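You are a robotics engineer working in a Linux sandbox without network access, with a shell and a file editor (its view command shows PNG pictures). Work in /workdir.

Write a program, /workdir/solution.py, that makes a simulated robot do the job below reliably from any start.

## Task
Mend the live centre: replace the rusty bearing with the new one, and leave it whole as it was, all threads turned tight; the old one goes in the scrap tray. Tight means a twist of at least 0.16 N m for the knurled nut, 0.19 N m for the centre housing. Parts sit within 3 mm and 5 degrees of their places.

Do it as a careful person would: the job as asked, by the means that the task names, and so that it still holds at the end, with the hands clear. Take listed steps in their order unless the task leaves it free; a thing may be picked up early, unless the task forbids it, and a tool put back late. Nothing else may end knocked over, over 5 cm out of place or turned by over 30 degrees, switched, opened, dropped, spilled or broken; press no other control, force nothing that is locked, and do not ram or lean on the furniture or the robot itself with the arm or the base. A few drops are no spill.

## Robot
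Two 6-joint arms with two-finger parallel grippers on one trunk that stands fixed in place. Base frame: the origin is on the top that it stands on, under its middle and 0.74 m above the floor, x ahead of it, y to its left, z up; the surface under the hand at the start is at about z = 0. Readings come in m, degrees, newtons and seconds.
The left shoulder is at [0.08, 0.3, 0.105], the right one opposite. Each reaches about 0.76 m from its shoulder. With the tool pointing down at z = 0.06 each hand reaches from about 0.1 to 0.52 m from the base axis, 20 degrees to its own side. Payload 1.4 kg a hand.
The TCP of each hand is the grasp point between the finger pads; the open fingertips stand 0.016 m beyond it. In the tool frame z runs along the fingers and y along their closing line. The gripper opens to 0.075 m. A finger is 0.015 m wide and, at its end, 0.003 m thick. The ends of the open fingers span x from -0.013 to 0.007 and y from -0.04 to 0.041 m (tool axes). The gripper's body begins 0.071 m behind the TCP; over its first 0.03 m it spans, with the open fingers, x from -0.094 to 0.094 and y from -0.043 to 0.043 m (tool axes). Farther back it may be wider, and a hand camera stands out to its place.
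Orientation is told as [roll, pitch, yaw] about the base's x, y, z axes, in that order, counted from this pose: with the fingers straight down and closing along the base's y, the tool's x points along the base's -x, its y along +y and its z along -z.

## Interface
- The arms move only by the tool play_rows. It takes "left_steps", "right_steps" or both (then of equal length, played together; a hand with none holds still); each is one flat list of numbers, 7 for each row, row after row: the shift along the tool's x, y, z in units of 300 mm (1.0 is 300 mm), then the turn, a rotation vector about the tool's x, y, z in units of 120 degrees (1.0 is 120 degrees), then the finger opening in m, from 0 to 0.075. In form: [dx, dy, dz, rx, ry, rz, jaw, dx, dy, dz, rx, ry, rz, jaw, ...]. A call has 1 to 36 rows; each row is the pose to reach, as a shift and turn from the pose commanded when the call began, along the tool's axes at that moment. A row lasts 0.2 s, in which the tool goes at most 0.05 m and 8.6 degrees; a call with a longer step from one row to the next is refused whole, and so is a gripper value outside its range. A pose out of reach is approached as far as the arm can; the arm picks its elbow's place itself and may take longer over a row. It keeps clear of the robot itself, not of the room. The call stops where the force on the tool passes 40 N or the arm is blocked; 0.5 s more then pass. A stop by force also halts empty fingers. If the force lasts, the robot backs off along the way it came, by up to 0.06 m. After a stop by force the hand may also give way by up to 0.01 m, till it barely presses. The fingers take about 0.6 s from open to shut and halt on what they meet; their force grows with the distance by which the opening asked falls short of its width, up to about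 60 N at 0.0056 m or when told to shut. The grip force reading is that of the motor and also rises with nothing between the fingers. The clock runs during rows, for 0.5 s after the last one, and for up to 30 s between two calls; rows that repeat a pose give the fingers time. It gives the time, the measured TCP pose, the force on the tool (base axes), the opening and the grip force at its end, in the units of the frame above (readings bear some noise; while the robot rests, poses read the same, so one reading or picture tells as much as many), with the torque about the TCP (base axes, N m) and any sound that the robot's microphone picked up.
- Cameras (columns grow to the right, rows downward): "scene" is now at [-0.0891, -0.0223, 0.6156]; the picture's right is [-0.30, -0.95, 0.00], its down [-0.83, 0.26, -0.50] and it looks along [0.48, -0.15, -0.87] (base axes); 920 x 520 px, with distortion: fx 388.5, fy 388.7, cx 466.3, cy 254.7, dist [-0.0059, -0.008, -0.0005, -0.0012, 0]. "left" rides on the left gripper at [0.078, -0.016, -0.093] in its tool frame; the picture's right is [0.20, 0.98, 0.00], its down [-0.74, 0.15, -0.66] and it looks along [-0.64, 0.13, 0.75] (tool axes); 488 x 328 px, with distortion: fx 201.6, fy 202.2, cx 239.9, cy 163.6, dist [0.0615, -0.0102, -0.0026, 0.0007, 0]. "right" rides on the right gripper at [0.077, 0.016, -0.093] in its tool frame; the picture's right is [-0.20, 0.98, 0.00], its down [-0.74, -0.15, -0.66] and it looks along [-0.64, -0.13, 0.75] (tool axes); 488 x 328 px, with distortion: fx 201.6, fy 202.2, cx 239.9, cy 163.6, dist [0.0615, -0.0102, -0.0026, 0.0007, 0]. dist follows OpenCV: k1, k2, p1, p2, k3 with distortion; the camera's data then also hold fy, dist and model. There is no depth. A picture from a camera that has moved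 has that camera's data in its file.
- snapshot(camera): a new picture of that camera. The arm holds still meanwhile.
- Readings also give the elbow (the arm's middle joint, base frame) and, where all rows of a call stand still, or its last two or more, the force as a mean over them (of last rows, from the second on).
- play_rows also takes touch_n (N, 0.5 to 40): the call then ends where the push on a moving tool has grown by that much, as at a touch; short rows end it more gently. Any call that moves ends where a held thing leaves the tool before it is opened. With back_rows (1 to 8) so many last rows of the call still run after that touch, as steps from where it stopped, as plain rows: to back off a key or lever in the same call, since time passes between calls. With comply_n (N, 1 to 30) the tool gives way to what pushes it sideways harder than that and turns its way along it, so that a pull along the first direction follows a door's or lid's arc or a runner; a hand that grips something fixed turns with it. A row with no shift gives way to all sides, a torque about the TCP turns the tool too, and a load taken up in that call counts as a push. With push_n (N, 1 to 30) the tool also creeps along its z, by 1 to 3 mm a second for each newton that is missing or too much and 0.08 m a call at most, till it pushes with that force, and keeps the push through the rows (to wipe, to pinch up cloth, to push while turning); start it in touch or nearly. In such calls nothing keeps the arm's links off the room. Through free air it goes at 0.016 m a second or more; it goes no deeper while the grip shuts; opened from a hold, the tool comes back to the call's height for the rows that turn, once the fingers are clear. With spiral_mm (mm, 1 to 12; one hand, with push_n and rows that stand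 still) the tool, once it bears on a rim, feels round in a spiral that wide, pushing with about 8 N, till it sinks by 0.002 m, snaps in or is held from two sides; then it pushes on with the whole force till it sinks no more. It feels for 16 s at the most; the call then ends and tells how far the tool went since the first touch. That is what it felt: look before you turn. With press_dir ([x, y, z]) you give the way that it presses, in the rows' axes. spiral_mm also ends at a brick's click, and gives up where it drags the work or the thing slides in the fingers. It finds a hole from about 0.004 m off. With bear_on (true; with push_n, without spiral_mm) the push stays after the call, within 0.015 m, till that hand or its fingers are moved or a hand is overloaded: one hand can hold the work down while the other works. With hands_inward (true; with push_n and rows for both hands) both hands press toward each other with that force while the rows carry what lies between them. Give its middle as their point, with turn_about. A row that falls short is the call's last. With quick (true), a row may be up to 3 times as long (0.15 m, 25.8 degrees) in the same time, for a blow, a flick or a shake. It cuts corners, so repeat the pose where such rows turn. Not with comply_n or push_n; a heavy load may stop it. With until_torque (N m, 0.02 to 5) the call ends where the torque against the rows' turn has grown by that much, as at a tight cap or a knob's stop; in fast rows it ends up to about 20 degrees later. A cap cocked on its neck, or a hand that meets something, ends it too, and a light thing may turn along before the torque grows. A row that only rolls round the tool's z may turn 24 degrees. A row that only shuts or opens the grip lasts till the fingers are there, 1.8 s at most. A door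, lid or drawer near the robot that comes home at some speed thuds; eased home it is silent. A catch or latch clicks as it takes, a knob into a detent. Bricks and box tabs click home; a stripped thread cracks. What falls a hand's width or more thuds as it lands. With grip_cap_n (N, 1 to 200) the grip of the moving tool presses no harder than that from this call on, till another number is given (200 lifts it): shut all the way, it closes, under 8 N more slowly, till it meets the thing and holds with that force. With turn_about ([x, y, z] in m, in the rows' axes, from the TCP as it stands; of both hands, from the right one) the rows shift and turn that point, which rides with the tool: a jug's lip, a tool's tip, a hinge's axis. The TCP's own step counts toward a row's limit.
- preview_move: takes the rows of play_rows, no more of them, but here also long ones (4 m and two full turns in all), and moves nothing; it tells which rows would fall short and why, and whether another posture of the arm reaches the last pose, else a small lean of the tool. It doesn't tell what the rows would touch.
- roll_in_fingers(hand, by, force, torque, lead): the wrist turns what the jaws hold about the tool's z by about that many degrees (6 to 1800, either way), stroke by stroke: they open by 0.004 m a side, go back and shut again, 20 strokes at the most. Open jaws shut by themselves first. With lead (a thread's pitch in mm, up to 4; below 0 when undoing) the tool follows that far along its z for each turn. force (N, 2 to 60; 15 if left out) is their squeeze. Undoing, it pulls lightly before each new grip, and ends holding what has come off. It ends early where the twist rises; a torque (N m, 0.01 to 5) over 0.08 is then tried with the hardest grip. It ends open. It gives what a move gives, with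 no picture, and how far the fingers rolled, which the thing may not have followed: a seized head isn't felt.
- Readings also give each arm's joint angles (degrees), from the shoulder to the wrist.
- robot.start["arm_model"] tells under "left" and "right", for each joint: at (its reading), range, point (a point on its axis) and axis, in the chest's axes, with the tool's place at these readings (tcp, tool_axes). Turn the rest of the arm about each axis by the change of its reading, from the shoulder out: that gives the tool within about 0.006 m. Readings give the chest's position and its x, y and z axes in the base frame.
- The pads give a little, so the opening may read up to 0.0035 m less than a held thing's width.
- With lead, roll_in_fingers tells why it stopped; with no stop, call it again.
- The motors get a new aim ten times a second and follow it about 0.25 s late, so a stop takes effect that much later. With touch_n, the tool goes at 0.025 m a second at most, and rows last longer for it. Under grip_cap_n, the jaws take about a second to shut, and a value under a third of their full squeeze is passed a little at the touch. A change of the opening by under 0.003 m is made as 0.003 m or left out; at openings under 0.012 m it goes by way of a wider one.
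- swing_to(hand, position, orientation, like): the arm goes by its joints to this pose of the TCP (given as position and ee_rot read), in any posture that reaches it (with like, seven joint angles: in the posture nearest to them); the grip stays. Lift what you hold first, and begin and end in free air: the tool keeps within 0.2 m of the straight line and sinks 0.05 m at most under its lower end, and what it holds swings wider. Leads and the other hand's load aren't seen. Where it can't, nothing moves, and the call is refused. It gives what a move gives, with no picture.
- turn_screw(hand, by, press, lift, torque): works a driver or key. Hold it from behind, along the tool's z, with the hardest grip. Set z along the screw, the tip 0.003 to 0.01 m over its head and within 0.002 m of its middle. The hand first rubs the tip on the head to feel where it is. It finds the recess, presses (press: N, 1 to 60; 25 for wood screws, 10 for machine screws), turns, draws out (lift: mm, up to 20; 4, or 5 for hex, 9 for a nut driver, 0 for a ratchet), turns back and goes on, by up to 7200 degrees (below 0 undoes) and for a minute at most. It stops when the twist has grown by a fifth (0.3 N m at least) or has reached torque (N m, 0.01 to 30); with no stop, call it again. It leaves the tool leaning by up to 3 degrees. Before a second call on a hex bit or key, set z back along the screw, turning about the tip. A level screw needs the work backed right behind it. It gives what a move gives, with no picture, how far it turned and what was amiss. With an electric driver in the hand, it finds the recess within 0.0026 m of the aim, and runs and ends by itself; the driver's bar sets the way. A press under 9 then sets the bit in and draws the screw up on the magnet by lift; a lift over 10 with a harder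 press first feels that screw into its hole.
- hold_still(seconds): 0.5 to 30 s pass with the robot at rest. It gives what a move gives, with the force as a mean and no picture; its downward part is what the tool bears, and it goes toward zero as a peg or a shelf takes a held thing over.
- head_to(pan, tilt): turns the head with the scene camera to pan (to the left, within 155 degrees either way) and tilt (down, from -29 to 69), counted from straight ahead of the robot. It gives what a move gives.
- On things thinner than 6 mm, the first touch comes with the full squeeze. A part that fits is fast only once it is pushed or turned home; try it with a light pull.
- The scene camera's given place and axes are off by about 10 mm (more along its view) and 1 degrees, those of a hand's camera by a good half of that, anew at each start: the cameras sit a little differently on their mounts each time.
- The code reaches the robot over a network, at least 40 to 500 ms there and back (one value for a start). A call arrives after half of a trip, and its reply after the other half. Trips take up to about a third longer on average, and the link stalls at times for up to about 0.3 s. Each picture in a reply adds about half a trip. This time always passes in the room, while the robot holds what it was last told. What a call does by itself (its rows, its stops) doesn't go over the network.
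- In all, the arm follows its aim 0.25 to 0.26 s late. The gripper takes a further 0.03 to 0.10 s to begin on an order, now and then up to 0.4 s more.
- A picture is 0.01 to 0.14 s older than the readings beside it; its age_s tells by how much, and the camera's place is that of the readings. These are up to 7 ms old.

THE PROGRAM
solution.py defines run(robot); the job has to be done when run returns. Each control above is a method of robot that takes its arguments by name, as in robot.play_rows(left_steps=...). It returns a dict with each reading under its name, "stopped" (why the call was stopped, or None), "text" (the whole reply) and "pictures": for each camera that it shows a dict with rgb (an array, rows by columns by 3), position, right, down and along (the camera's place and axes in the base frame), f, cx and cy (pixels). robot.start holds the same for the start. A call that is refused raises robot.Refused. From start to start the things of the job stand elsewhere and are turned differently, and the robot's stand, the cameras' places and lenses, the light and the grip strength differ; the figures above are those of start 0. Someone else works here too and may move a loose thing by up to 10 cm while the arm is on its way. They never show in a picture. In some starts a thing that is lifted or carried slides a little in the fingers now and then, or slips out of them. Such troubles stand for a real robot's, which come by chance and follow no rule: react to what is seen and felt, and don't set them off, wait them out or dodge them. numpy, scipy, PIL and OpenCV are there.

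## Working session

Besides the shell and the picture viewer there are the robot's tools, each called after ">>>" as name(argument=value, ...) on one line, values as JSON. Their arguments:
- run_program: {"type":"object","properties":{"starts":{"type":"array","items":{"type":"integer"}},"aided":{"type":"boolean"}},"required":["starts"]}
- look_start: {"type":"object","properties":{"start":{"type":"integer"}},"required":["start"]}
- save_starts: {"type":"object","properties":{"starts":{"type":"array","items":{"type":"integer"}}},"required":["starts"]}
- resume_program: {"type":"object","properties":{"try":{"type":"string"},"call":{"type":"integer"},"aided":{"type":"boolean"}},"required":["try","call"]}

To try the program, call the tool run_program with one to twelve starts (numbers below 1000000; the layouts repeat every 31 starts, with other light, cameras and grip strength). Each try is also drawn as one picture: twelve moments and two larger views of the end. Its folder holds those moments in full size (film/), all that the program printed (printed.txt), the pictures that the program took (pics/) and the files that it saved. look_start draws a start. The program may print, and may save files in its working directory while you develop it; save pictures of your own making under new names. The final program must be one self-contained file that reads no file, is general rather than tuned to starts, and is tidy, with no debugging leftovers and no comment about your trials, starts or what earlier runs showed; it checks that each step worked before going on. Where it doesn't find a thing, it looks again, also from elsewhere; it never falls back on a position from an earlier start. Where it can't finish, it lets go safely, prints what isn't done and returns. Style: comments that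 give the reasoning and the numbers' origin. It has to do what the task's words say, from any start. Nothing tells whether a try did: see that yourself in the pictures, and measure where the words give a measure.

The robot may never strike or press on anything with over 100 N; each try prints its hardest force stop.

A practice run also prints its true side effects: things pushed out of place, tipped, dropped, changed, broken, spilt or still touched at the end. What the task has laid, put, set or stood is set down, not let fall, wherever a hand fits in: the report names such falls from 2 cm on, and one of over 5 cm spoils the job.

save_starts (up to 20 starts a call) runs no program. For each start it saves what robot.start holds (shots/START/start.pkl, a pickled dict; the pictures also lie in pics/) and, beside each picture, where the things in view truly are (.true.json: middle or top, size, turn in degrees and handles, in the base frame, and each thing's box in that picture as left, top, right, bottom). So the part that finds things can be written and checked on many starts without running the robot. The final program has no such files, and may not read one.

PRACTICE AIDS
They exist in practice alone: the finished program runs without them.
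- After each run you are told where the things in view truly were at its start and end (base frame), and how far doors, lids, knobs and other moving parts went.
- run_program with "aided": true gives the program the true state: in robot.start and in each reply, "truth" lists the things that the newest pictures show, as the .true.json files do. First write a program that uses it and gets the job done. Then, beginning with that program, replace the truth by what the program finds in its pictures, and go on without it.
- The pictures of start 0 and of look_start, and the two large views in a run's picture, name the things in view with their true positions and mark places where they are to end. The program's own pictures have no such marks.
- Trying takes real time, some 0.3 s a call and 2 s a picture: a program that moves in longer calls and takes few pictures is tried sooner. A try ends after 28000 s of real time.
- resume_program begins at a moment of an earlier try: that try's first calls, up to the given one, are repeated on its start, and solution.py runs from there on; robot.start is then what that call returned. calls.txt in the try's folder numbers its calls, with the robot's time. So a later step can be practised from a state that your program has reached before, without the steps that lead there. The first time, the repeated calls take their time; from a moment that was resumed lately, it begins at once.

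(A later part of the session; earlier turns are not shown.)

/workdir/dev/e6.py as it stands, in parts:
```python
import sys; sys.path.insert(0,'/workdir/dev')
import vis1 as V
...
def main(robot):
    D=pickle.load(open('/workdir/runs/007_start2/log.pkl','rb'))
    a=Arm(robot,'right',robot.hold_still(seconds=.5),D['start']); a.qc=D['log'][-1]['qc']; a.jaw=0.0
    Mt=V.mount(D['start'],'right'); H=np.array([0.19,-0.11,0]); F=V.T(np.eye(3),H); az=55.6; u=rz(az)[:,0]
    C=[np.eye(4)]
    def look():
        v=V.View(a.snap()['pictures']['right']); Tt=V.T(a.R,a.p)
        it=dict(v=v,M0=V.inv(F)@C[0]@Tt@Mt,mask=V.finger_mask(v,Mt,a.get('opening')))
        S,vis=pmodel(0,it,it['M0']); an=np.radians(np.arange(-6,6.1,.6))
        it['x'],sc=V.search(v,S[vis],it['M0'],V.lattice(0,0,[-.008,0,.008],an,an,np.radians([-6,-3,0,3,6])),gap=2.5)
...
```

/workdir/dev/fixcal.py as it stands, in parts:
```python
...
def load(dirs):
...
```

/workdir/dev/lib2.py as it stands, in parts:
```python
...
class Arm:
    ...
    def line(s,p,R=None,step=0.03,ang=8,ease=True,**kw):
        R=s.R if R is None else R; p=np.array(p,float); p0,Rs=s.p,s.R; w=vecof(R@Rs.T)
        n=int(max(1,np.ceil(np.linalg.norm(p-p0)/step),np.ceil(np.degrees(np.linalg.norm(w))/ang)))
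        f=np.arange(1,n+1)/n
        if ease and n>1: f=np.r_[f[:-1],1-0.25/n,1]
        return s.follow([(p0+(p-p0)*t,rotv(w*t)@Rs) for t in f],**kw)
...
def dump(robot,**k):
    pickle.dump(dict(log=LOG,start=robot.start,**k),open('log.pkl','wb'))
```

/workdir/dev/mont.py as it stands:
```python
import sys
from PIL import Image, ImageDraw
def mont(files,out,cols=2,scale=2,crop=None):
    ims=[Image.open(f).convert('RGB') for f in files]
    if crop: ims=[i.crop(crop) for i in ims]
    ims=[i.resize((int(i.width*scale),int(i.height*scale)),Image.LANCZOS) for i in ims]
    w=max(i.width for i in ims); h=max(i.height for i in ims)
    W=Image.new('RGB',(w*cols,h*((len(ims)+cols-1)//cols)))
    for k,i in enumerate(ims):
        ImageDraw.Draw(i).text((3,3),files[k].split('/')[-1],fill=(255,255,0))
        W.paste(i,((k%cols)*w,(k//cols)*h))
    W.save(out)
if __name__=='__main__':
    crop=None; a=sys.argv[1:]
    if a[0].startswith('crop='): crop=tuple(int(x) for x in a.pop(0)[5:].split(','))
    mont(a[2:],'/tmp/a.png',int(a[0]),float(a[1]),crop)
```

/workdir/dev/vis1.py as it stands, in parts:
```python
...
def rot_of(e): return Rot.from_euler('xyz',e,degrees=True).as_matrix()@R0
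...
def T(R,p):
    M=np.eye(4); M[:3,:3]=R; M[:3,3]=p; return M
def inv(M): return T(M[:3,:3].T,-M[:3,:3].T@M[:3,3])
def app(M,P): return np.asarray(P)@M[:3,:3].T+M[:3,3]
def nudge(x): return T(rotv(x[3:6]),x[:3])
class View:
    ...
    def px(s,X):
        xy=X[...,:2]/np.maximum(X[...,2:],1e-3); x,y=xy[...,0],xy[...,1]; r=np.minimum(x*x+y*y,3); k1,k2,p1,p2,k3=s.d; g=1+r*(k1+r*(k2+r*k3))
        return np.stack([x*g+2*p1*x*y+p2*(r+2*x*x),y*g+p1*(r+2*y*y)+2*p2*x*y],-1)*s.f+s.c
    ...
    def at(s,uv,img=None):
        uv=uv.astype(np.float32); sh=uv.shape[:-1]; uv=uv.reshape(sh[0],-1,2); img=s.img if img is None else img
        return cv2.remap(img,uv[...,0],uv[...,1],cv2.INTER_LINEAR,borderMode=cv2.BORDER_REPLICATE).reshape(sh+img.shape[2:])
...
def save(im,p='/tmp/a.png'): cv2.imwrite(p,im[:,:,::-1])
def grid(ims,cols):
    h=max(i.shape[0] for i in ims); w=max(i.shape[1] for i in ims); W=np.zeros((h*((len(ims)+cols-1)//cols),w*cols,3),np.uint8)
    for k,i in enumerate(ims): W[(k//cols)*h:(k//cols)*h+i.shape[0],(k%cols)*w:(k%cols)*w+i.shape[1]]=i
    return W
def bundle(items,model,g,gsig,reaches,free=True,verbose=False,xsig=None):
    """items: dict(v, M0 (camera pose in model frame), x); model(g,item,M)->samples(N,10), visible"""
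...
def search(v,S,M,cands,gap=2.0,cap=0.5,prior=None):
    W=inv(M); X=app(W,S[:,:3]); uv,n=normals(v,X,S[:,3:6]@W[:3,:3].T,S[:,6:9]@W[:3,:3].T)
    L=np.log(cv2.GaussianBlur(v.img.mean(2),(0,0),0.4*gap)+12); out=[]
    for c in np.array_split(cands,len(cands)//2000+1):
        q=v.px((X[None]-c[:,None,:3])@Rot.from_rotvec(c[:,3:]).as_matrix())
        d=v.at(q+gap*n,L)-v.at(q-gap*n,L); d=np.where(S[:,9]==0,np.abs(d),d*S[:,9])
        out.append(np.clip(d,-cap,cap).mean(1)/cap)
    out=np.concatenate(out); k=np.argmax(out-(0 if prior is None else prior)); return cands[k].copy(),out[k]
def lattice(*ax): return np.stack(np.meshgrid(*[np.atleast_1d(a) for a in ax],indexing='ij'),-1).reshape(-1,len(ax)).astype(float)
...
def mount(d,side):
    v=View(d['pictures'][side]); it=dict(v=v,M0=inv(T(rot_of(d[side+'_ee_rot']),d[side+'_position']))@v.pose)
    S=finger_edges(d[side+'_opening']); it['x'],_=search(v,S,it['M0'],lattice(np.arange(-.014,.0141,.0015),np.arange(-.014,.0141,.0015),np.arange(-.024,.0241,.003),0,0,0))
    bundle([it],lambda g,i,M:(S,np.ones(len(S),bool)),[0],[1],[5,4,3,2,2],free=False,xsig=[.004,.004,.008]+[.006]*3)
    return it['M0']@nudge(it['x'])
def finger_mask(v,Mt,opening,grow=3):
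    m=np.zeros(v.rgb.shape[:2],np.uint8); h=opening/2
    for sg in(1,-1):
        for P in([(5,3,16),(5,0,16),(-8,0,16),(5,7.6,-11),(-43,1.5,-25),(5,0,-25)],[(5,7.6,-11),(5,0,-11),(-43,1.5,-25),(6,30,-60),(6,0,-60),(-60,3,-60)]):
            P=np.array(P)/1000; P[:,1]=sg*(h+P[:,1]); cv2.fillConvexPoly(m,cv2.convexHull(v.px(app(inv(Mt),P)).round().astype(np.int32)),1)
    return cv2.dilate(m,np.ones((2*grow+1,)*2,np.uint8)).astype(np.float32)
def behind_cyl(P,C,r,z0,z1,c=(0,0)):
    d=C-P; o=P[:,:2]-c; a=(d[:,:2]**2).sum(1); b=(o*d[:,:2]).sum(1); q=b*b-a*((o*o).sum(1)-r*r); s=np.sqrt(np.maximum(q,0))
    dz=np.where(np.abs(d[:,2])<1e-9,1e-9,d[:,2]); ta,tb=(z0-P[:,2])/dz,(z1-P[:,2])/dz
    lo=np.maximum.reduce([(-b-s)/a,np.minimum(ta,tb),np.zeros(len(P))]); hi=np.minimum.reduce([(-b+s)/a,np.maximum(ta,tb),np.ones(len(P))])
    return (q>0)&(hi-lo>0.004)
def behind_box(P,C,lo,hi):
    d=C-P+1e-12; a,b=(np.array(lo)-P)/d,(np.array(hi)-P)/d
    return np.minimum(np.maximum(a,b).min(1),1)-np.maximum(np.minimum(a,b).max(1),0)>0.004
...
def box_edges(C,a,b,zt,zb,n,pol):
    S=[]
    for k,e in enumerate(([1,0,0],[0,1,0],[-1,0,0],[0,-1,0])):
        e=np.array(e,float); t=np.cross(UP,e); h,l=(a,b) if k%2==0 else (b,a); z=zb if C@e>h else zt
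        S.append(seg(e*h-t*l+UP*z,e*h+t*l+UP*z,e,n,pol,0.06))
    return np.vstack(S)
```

View /tmp/a1.png

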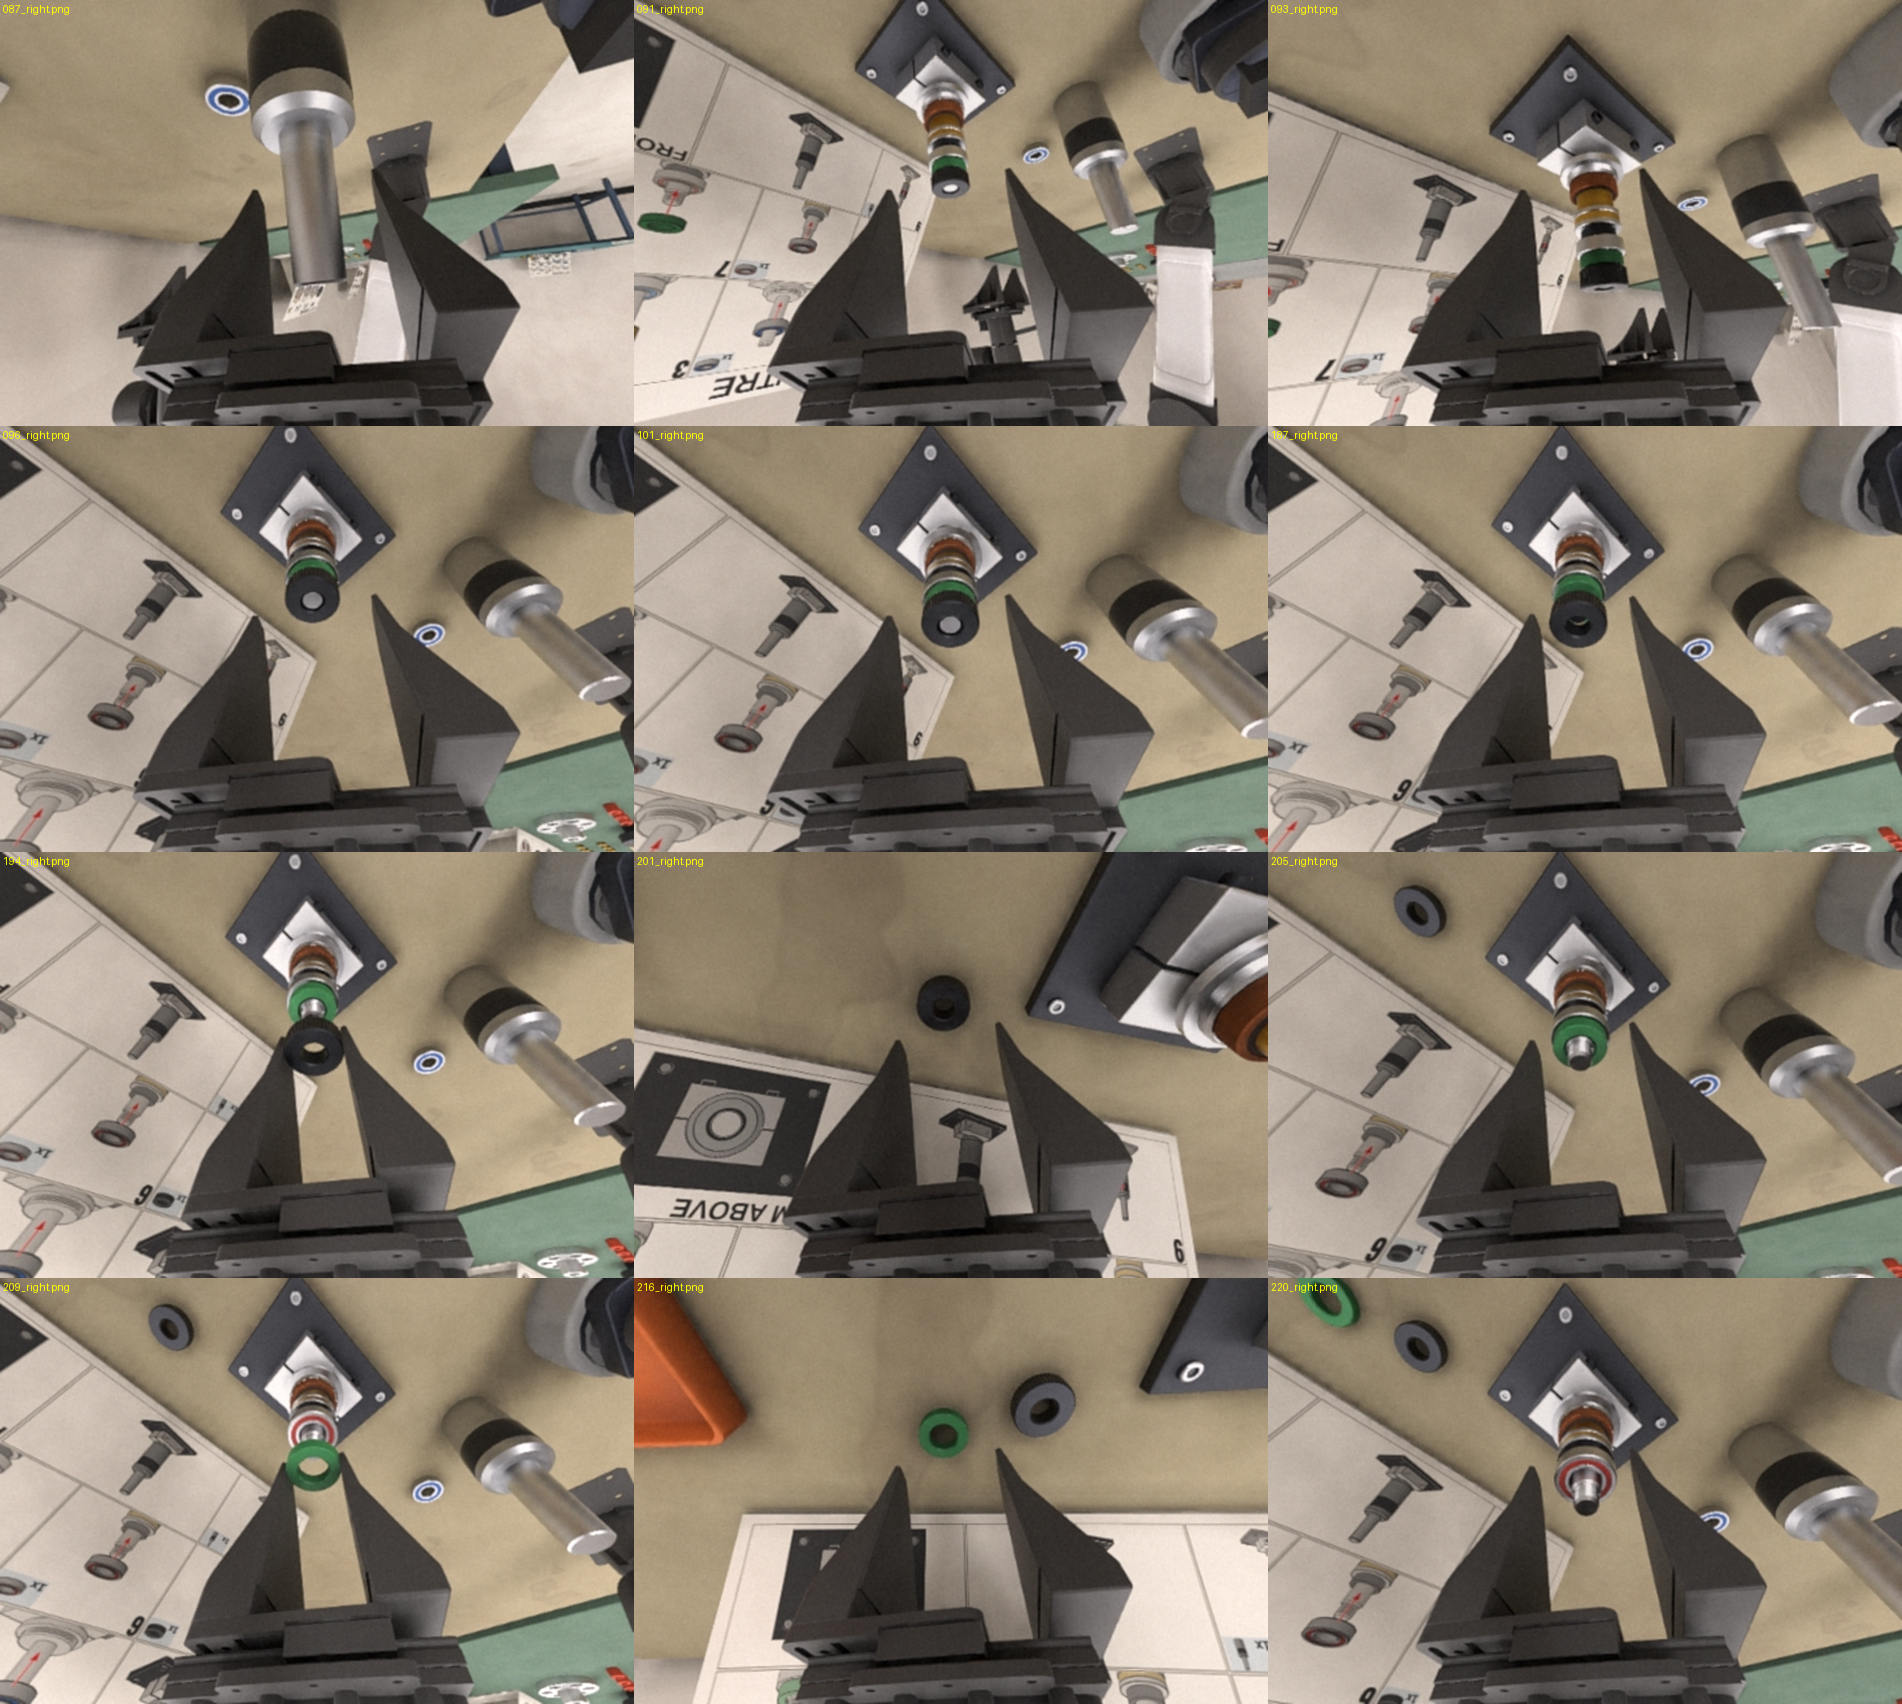

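View /tmp/a2.png

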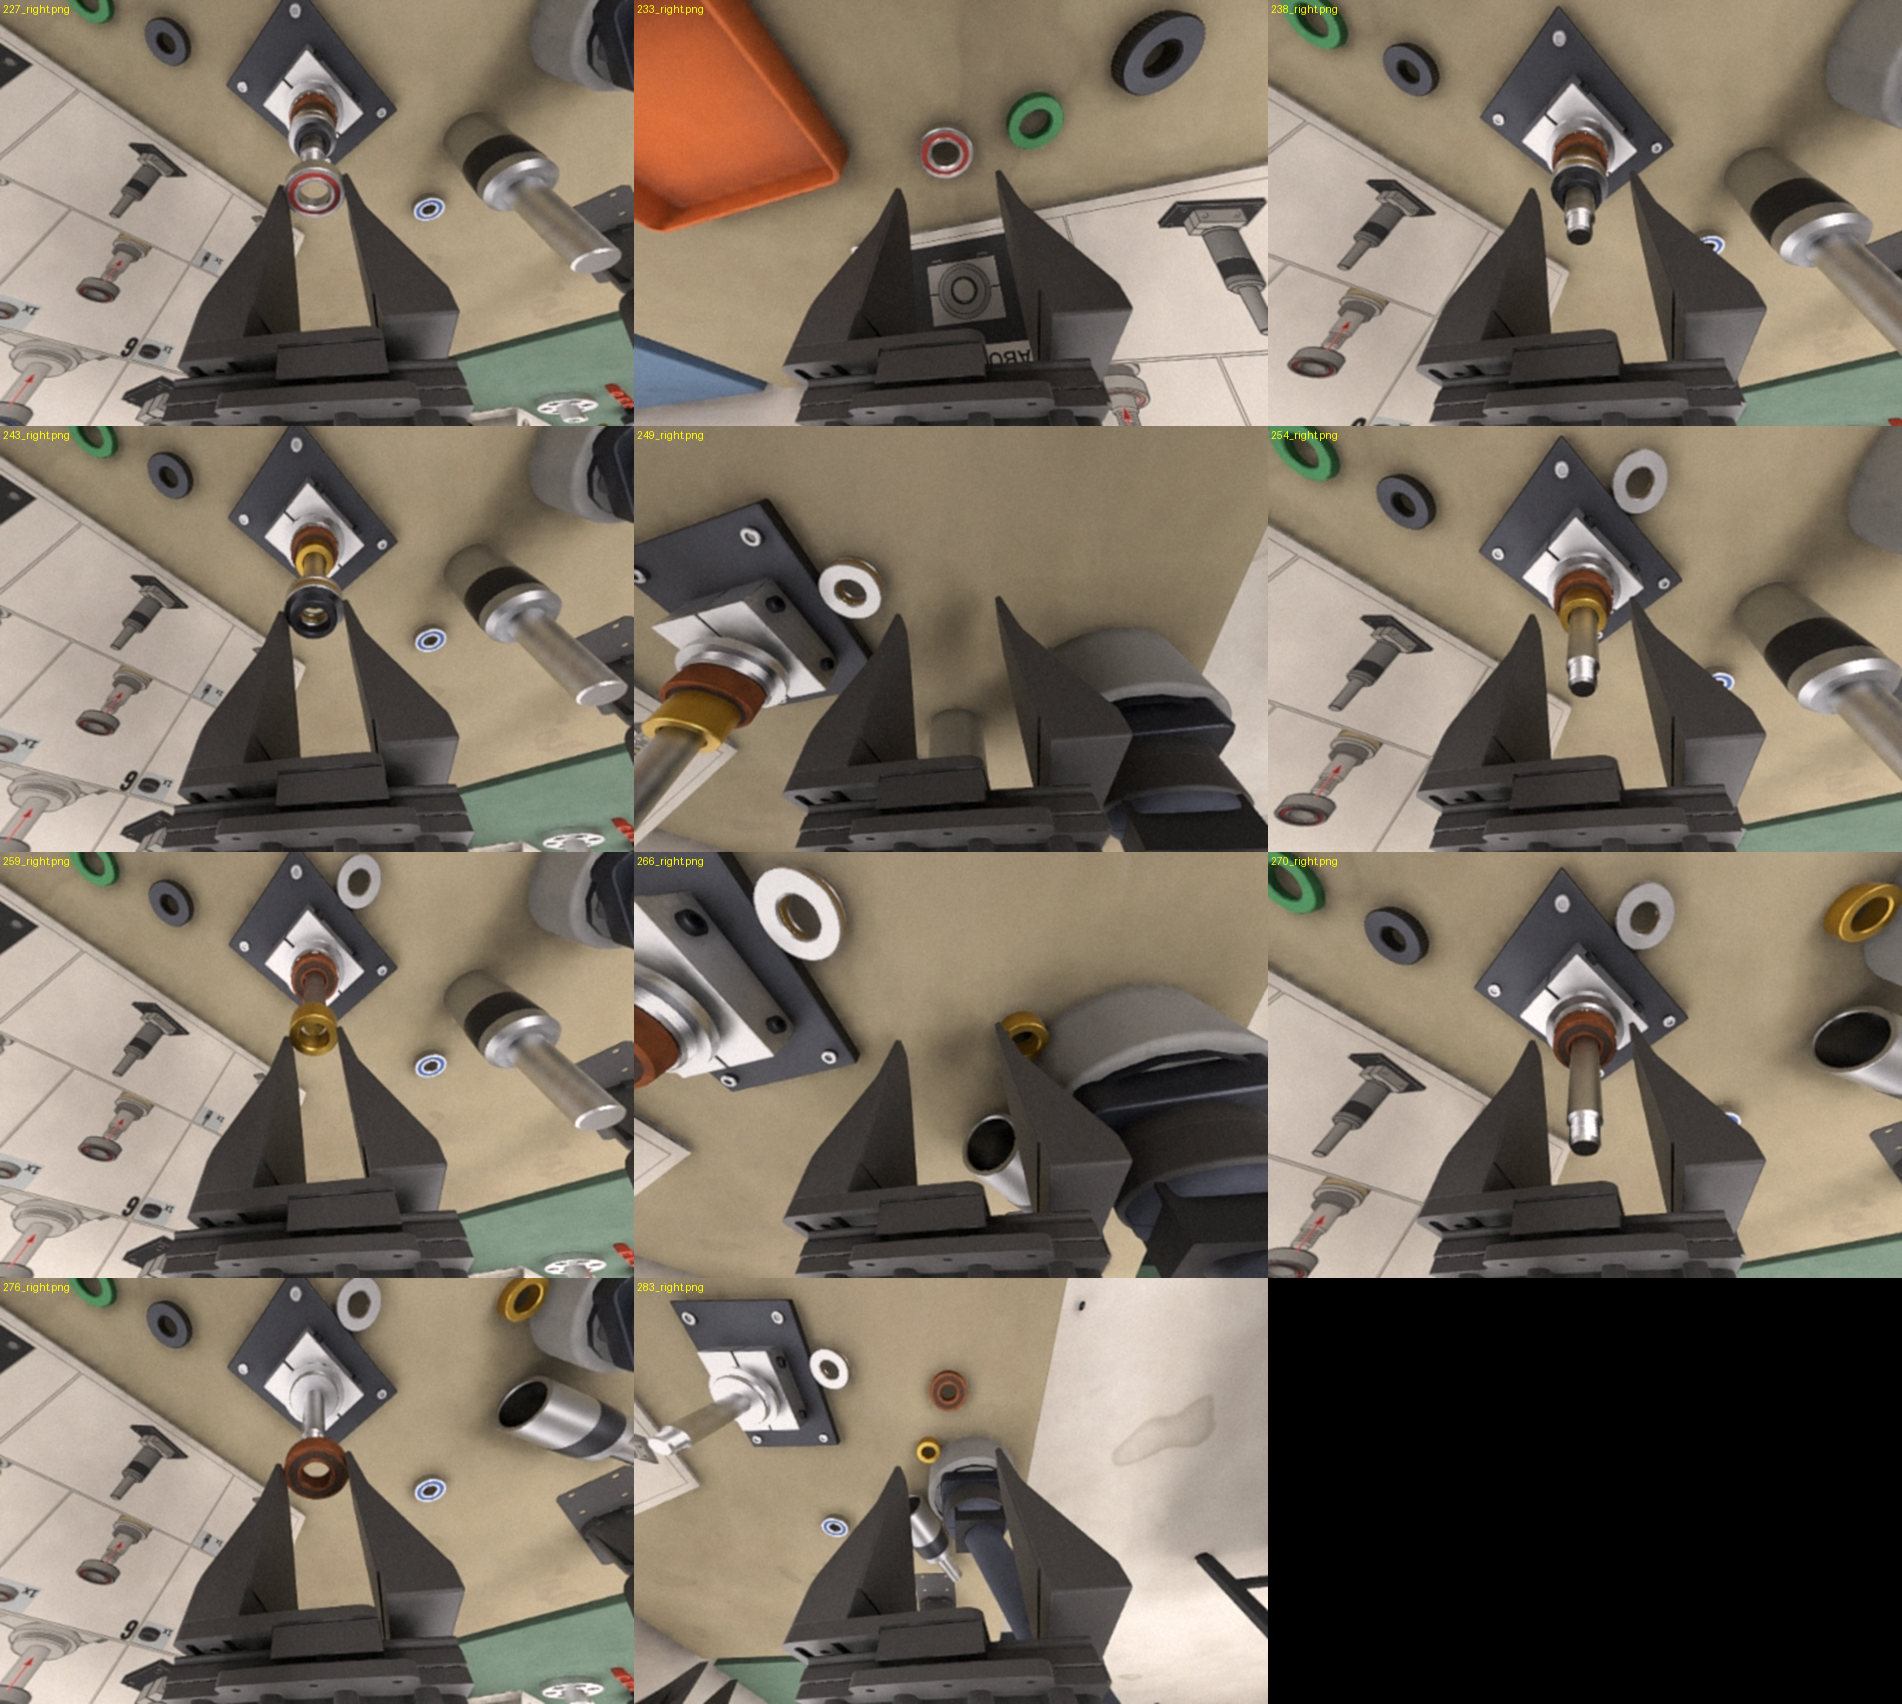

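```bash
cd /workdir; ls shots/0 shots/0/pics; python3 - <<'E'
import json,glob
for s in (0,1,2,3):
    for f in sorted(glob.glob(f'shots/{s}/pics/*scene*.true.json')):
        d=json.load(open(f)); 
        print(s,json.dumps(d)[:1500])
E
python3 dev/mont.py 2 1.0 shots/0/pics/*scene.png shots/1/pics/*scene.png shots/5/pics/*scene.png shots/9/pics/*scene.png  shots/12/pics/*scene.png shots/20/pics/*scene.png
```

```text
shots/0:
pics
start.pkl

shots/0/pics:
000_left.json
000_left.png
000_left.true.json
000_right.json
000_right.png
000_right.true.json
000_scene.json
000_scene.png
000_scene.true.json
0 {"time_s": 0.0, "things": [{"name": "new bearing", "centre": [0.106, 0.034, 0.006], "size": [0.035, 0.035, 0.011], "yaw": -109.0, "tilt": 0, "foot_top_z": [0.0, 0.011], "box": [388, 340, 411, 363]}, {"name": "centre housing", "centre": [0.14, -0.16, 0.124], "size": [0.047, 0.047, 0.156], "yaw": -90.0, "tilt": 0, "foot_top_z": [0.046, 0.202], "box": [492, 230, 527, 301]}, {"name": "scrap tray", "centre": [0.15, -0.49, 0.013], "size": [0.13, 0.1, 0.025], "yaw": -88.0, "tilt": 0, "foot_top_z": [0.0, 0.025], "box": [625, 224, 718, 275]}, {"name": "leaflet", "centre": [0.352, -0.253, 0.133], "size": [0.42, 0.193, 0.265], "yaw": -82.0, "tilt": 0, "foot_top_z": [0.0, 0.265], "box": [375, 24, 625, 272]}]}
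1 {"time_s": 0.0, "things": [{"name": "new bearing", "centre": [0.225, 0.278, 0.006], "size": [0.035, 0.035, 0.011], "yaw": 112.0, "tilt": 0, "foot_top_z": [0.0, 0.011], "box": [324, 230, 343, 248]}, {"name": "centre housing", "centre": [0.19, 0.19, 0.124], "size": [0.047, 0.047, 0.156], "yaw": -90.0, "tilt": 0, "foot_top_z": [0.046, 0.202], "box": [336, 189, 384, 259]}, {"name": "scrap", "top": [0.2, -0.14, 0.004], "size": [0.124, 0.094], "yaw": -88.0}, {"name": "leaflet", "centre": [0.468, 0.167, 0.133], "size": [0.42, 0.193, 0.265], "yaw": -84.0, "tilt": 0, "foot_top_z": [0.0, 0.265], "box": [291, 1, 508, 186]}, {"name": "scrap tray", "centre": [0.2, -0.14, 0.013], "size": [0.13, 0.1, 0.025], "yaw": -88.0, "tilt": 0, "foot_top_z": [0.0, 0.025], "box": [517, 229, 594, 282]}]}
2 {"time_s": 0.0, "things": [{"name": "new bearing", "centre": [0.187, 0.076, 0.006], "size": [0.035, 0.035, 0.011], "yaw": 82.0, "tilt": 0, "foot_top_z": [0.0, 0.011], "box": [360, 378, 382, 401]}, {"name": "centre housing", "centre": [0.19, -0.11, 0.124], "size": [0.047, 0.047, 0.156], "yaw": -90.0, "tilt": 0, "foot_top_z": [0.046, 0.202], "box": [465, 295, 498, 366]}, {"name": "scrap", "top": [0.2, -0.44, 0.004], "size": [0.124, 0.094], "yaw": -88.0}, {"name": "scrap tray", "centre": [0.2, -0.44, 0.013], "size": [0.13, 0.1, 0.025], "yaw": -88.0, "tilt": 0, "foot_top_z": [0.0, 0.025], "box": [601, 288, 670, 344]}, {"name": "leaflet", "centre": [0.391, -0.203, 0.133], "size": [0.42, 0.193, 0.265], "yaw": -94.0, "tilt": 0, "foot_top_z": [0.0, 0.265], "box": [376, 136, 617, 319]}]}
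3 {"time_s": 0.0, "things": [{"name": "new bearing", "centre": [0.205, 0.2, 0.006], "size": [0.035, 0.035, 0.011], "yaw": 61.0, "tilt": 0, "foot_top_z": [0.0, 0.011], "box": [315, 351, 337, 372]}, {"name": "centre housing", "centre": [0.19, 0.09, 0.124], "size": [0.047, 0.047, 0.156], "yaw": -90.0, "tilt": 0, "foot_top_z": [0.046, 0.202], "box": [354, 299, 398, 365]}, {"name": "scrap", "top": [0.2, -0.24, 0.004], "size": [0.124, 0.094], "yaw": -88.0}, {"name": "scrap tray", "centre": [0.2, -0.24, 0.013], "size": [0.13, 0.1, 0.025], "yaw": -88.0, "tilt": 0, "foot_top_z": [0.0, 0.025], "box": [525, 295, 610, 359]}, {"name": "leaflet", "centre": [0.479, -0.049, 0.133], "size": [0.42, 0.193, 0.265], "yaw": -99.0, "tilt": 0, "foot_top_z": [0.0, 0.265], "box": [323, 112, 555, 265]}]}
```

View /tmp/a.png

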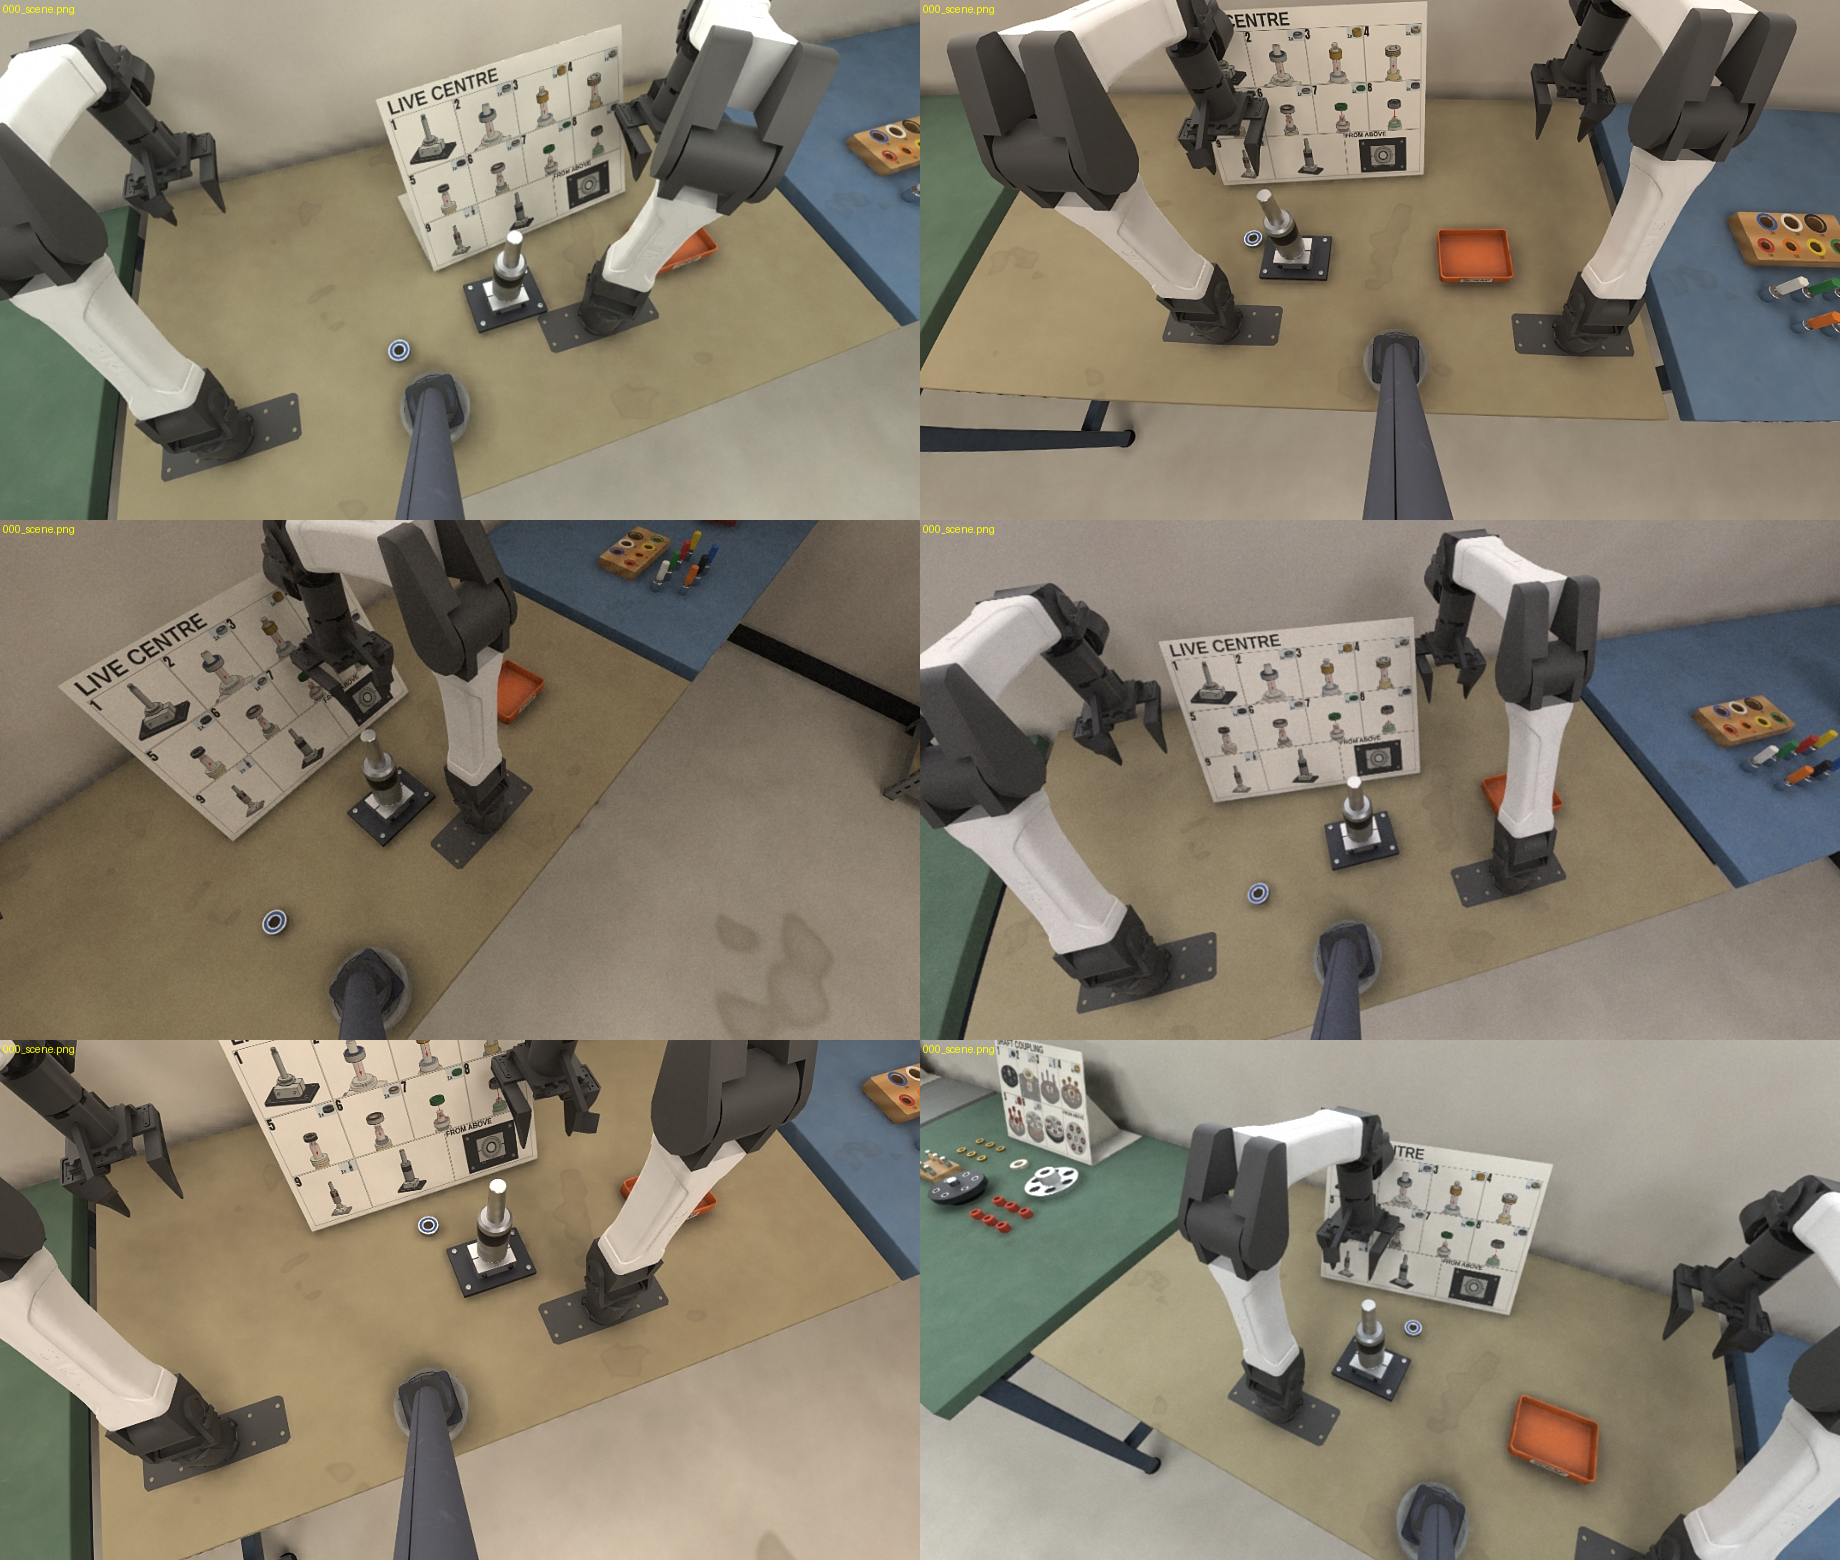

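```bash
cd /workdir; cat > dev/m1.py <<'E'
import sys; sys.path.insert(0,'/workdir/dev')
import vis1 as V, pickle, numpy as np, cv2
D=pickle.load(open('runs/007_start2/log.pkl','rb')); Mt=V.mount(D['start'],'right'); del D['log']
L=pickle.load(open('runs/010_start2/log.pkl','rb'))['log']
S=[l for l in L if l['tag']=='snap']
H=np.array([0.19,-0.11,0]); F=V.T(np.eye(3),H)
def pmodel(g,it,M):
    C=M[:3,3]; S=np.vstack([V.box_edges(C,.045,.062,.01,0,16,1),V.box_edges(C,.026,.032,.034,.034,10,-1)])
    vis=~V.behind_cyl(S[:,:3],C,0.025,0.03,0.055)&~V.behind_cyl(S[:,:3],C,0.019,0.05,0.13)
    vis[:64]&=~V.behind_box(S[:64,:3],C,(-.028,-.034,0),(.028,.034,.036))
    return S,vis&(it['v'].at(it['v'].px(V.app(V.inv(M),S[:,:3])),it['mask'])<0.5)
out=[]
for k,l in enumerate(S):
    r=l['r']; v=V.View(l['pic']); Tt=V.T(V.rot_of(r['right_ee_rot']),r['right_position'])
    it=dict(v=v,M0=V.inv(F)@Tt@Mt,mask=V.finger_mask(v,Mt,r['right_opening']))
    Sm,vis=pmodel(0,it,it['M0']); an=np.radians(np.arange(-6,6.1,.6))
    if vis.sum()<20: out.append(None); continue
    it['x'],sc=V.search(v,Sm[vis],it['M0'],V.lattice(0,0,[-.008,0,.008],an,an,np.radians([-6,-3,0,3,6])),gap=2.5)
    V.bundle([it],pmodel,[0],[1],[6,5,4,3,2,2],free=False,xsig=[.01]*3+[.06]*3)
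    M=it['M0']@V.nudge(it['x']); Tr=M@V.inv(Mt); print(k,round(it['good'],2),(Tr[:3,3]*1000).round(1),np.sqrt(np.diag(it['cov']))[:3].round(4)*1000)
    out.append((l['pic'],M,r,l['truth']))
pickle.dump((Mt,out),open('/tmp/m1.pkl','wb'))
def rect(k,z0=0.02,z1=0.145,w=0.028,s=0.0001):
    pic,M,r,_=out[k]; v=V.View(pic); C=M[:3,3]; e=np.cross([0,0,1],C); e/=np.linalg.norm(e)
    a,z=np.meshgrid(np.arange(-w,w,s),np.arange(z1,z0,-s)); P=a[...,None]*e+z[...,None]*[0,0,1]
    uv=v.px(V.app(V.inv(M),P.reshape(-1,3))).reshape(a.shape+(2,)).astype(np.float32)
    im=cv2.remap(v.rgb,uv[...,0],uv[...,1],cv2.INTER_CUBIC)
    for zz in np.arange(z0,z1,0.005): y=int(round((z1-zz)/s)); cv2.line(im,(0,y),(30,y),(255,0,255),1); cv2.putText(im,f'{zz*1000:.0f}',(32,y+4),0,0.45,(255,0,255),1)
    for aa in np.arange(-.025,.0251,.005): x=int(round((aa+w)/s)); cv2.line(im,(x,0),(x,im.shape[0]),(0,255,255) if abs(aa)<1e-6 else (0,160,160),1) if abs(aa)<1e-6 else cv2.line(im,(x,0),(x,25),(0,255,255),1)
    return im
V.save(V.grid([rect(2),rect(17),rect(20)],3))
E
python3 dev/m1.py
```

```text
0 0 [-67.6 154.  124.5] [10. 10. 10.]
1 1.0 [-40.1 -49.9 173.8] [1.3 1.2 0.6]
2 0.99 [-30.3 -46.4  99.2] [0.8 0.9 0.4]
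3 1.0 [  2.    1.9 148.9] [1.  1.1 0.5]
4 1.0 [ -0.2  -2.3 133.8] [0.9 1.  0.4]
5 1.0 [ -2.7  -0.2 143. ] [1.  1.1 0.5]
6 1.0 [  1.8   2.7 153.2] [1.  1.1 0.5]
7 1.0 [  57.1 -105.8   45.3] [1.5 0.6 0.7]
8 1.0 [ -1.6  -0.9 124. ] [0.8 0.9 0.4]
9 1.0 [ -1.2  -0.8 155.6] [1.1 1.1 0.5]
10 0.79 [  70.  -157.3   40.6] [7.8 5.2 9. ]
11 1.0 [ -0.8  -4.1 112.6] [0.8 0.9 0.4]
12 1.0 [  1.    1.7 155.2] [1.1 1.1 0.5]
13 0 [  74.6 -211.3   47.7] [10. 10. 10.]
14 1.0 [ -3.6  -2.4 108.8] [0.8 0.8 0.4]
15 1.0 [ 2.000e-01 -1.000e-01  1.526e+02] [1.1 1.1 0.5]
16 0.88 [-110.     9.5   36.7] [0.6 0.5 0.5]
17 0.96 [-3.2 -4.  95. ] [0.7 0.8 0.3]
18 0.96 [ -0.4  -0.8 153.3] [1.1 1.2 0.5]
19 0.9 [-107.3   55.3   34.7] [1.  0.6 0.6]
20 0.96 [-3.6 -5.5 80.8] [0.6 0.7 0.3]
21 0.94 [  0.3   0.8 153.6] [1.1 1.1 0.5]
22 0.94 [-166.2    3.7  164.2] [1.2 1.2 0.9]
```

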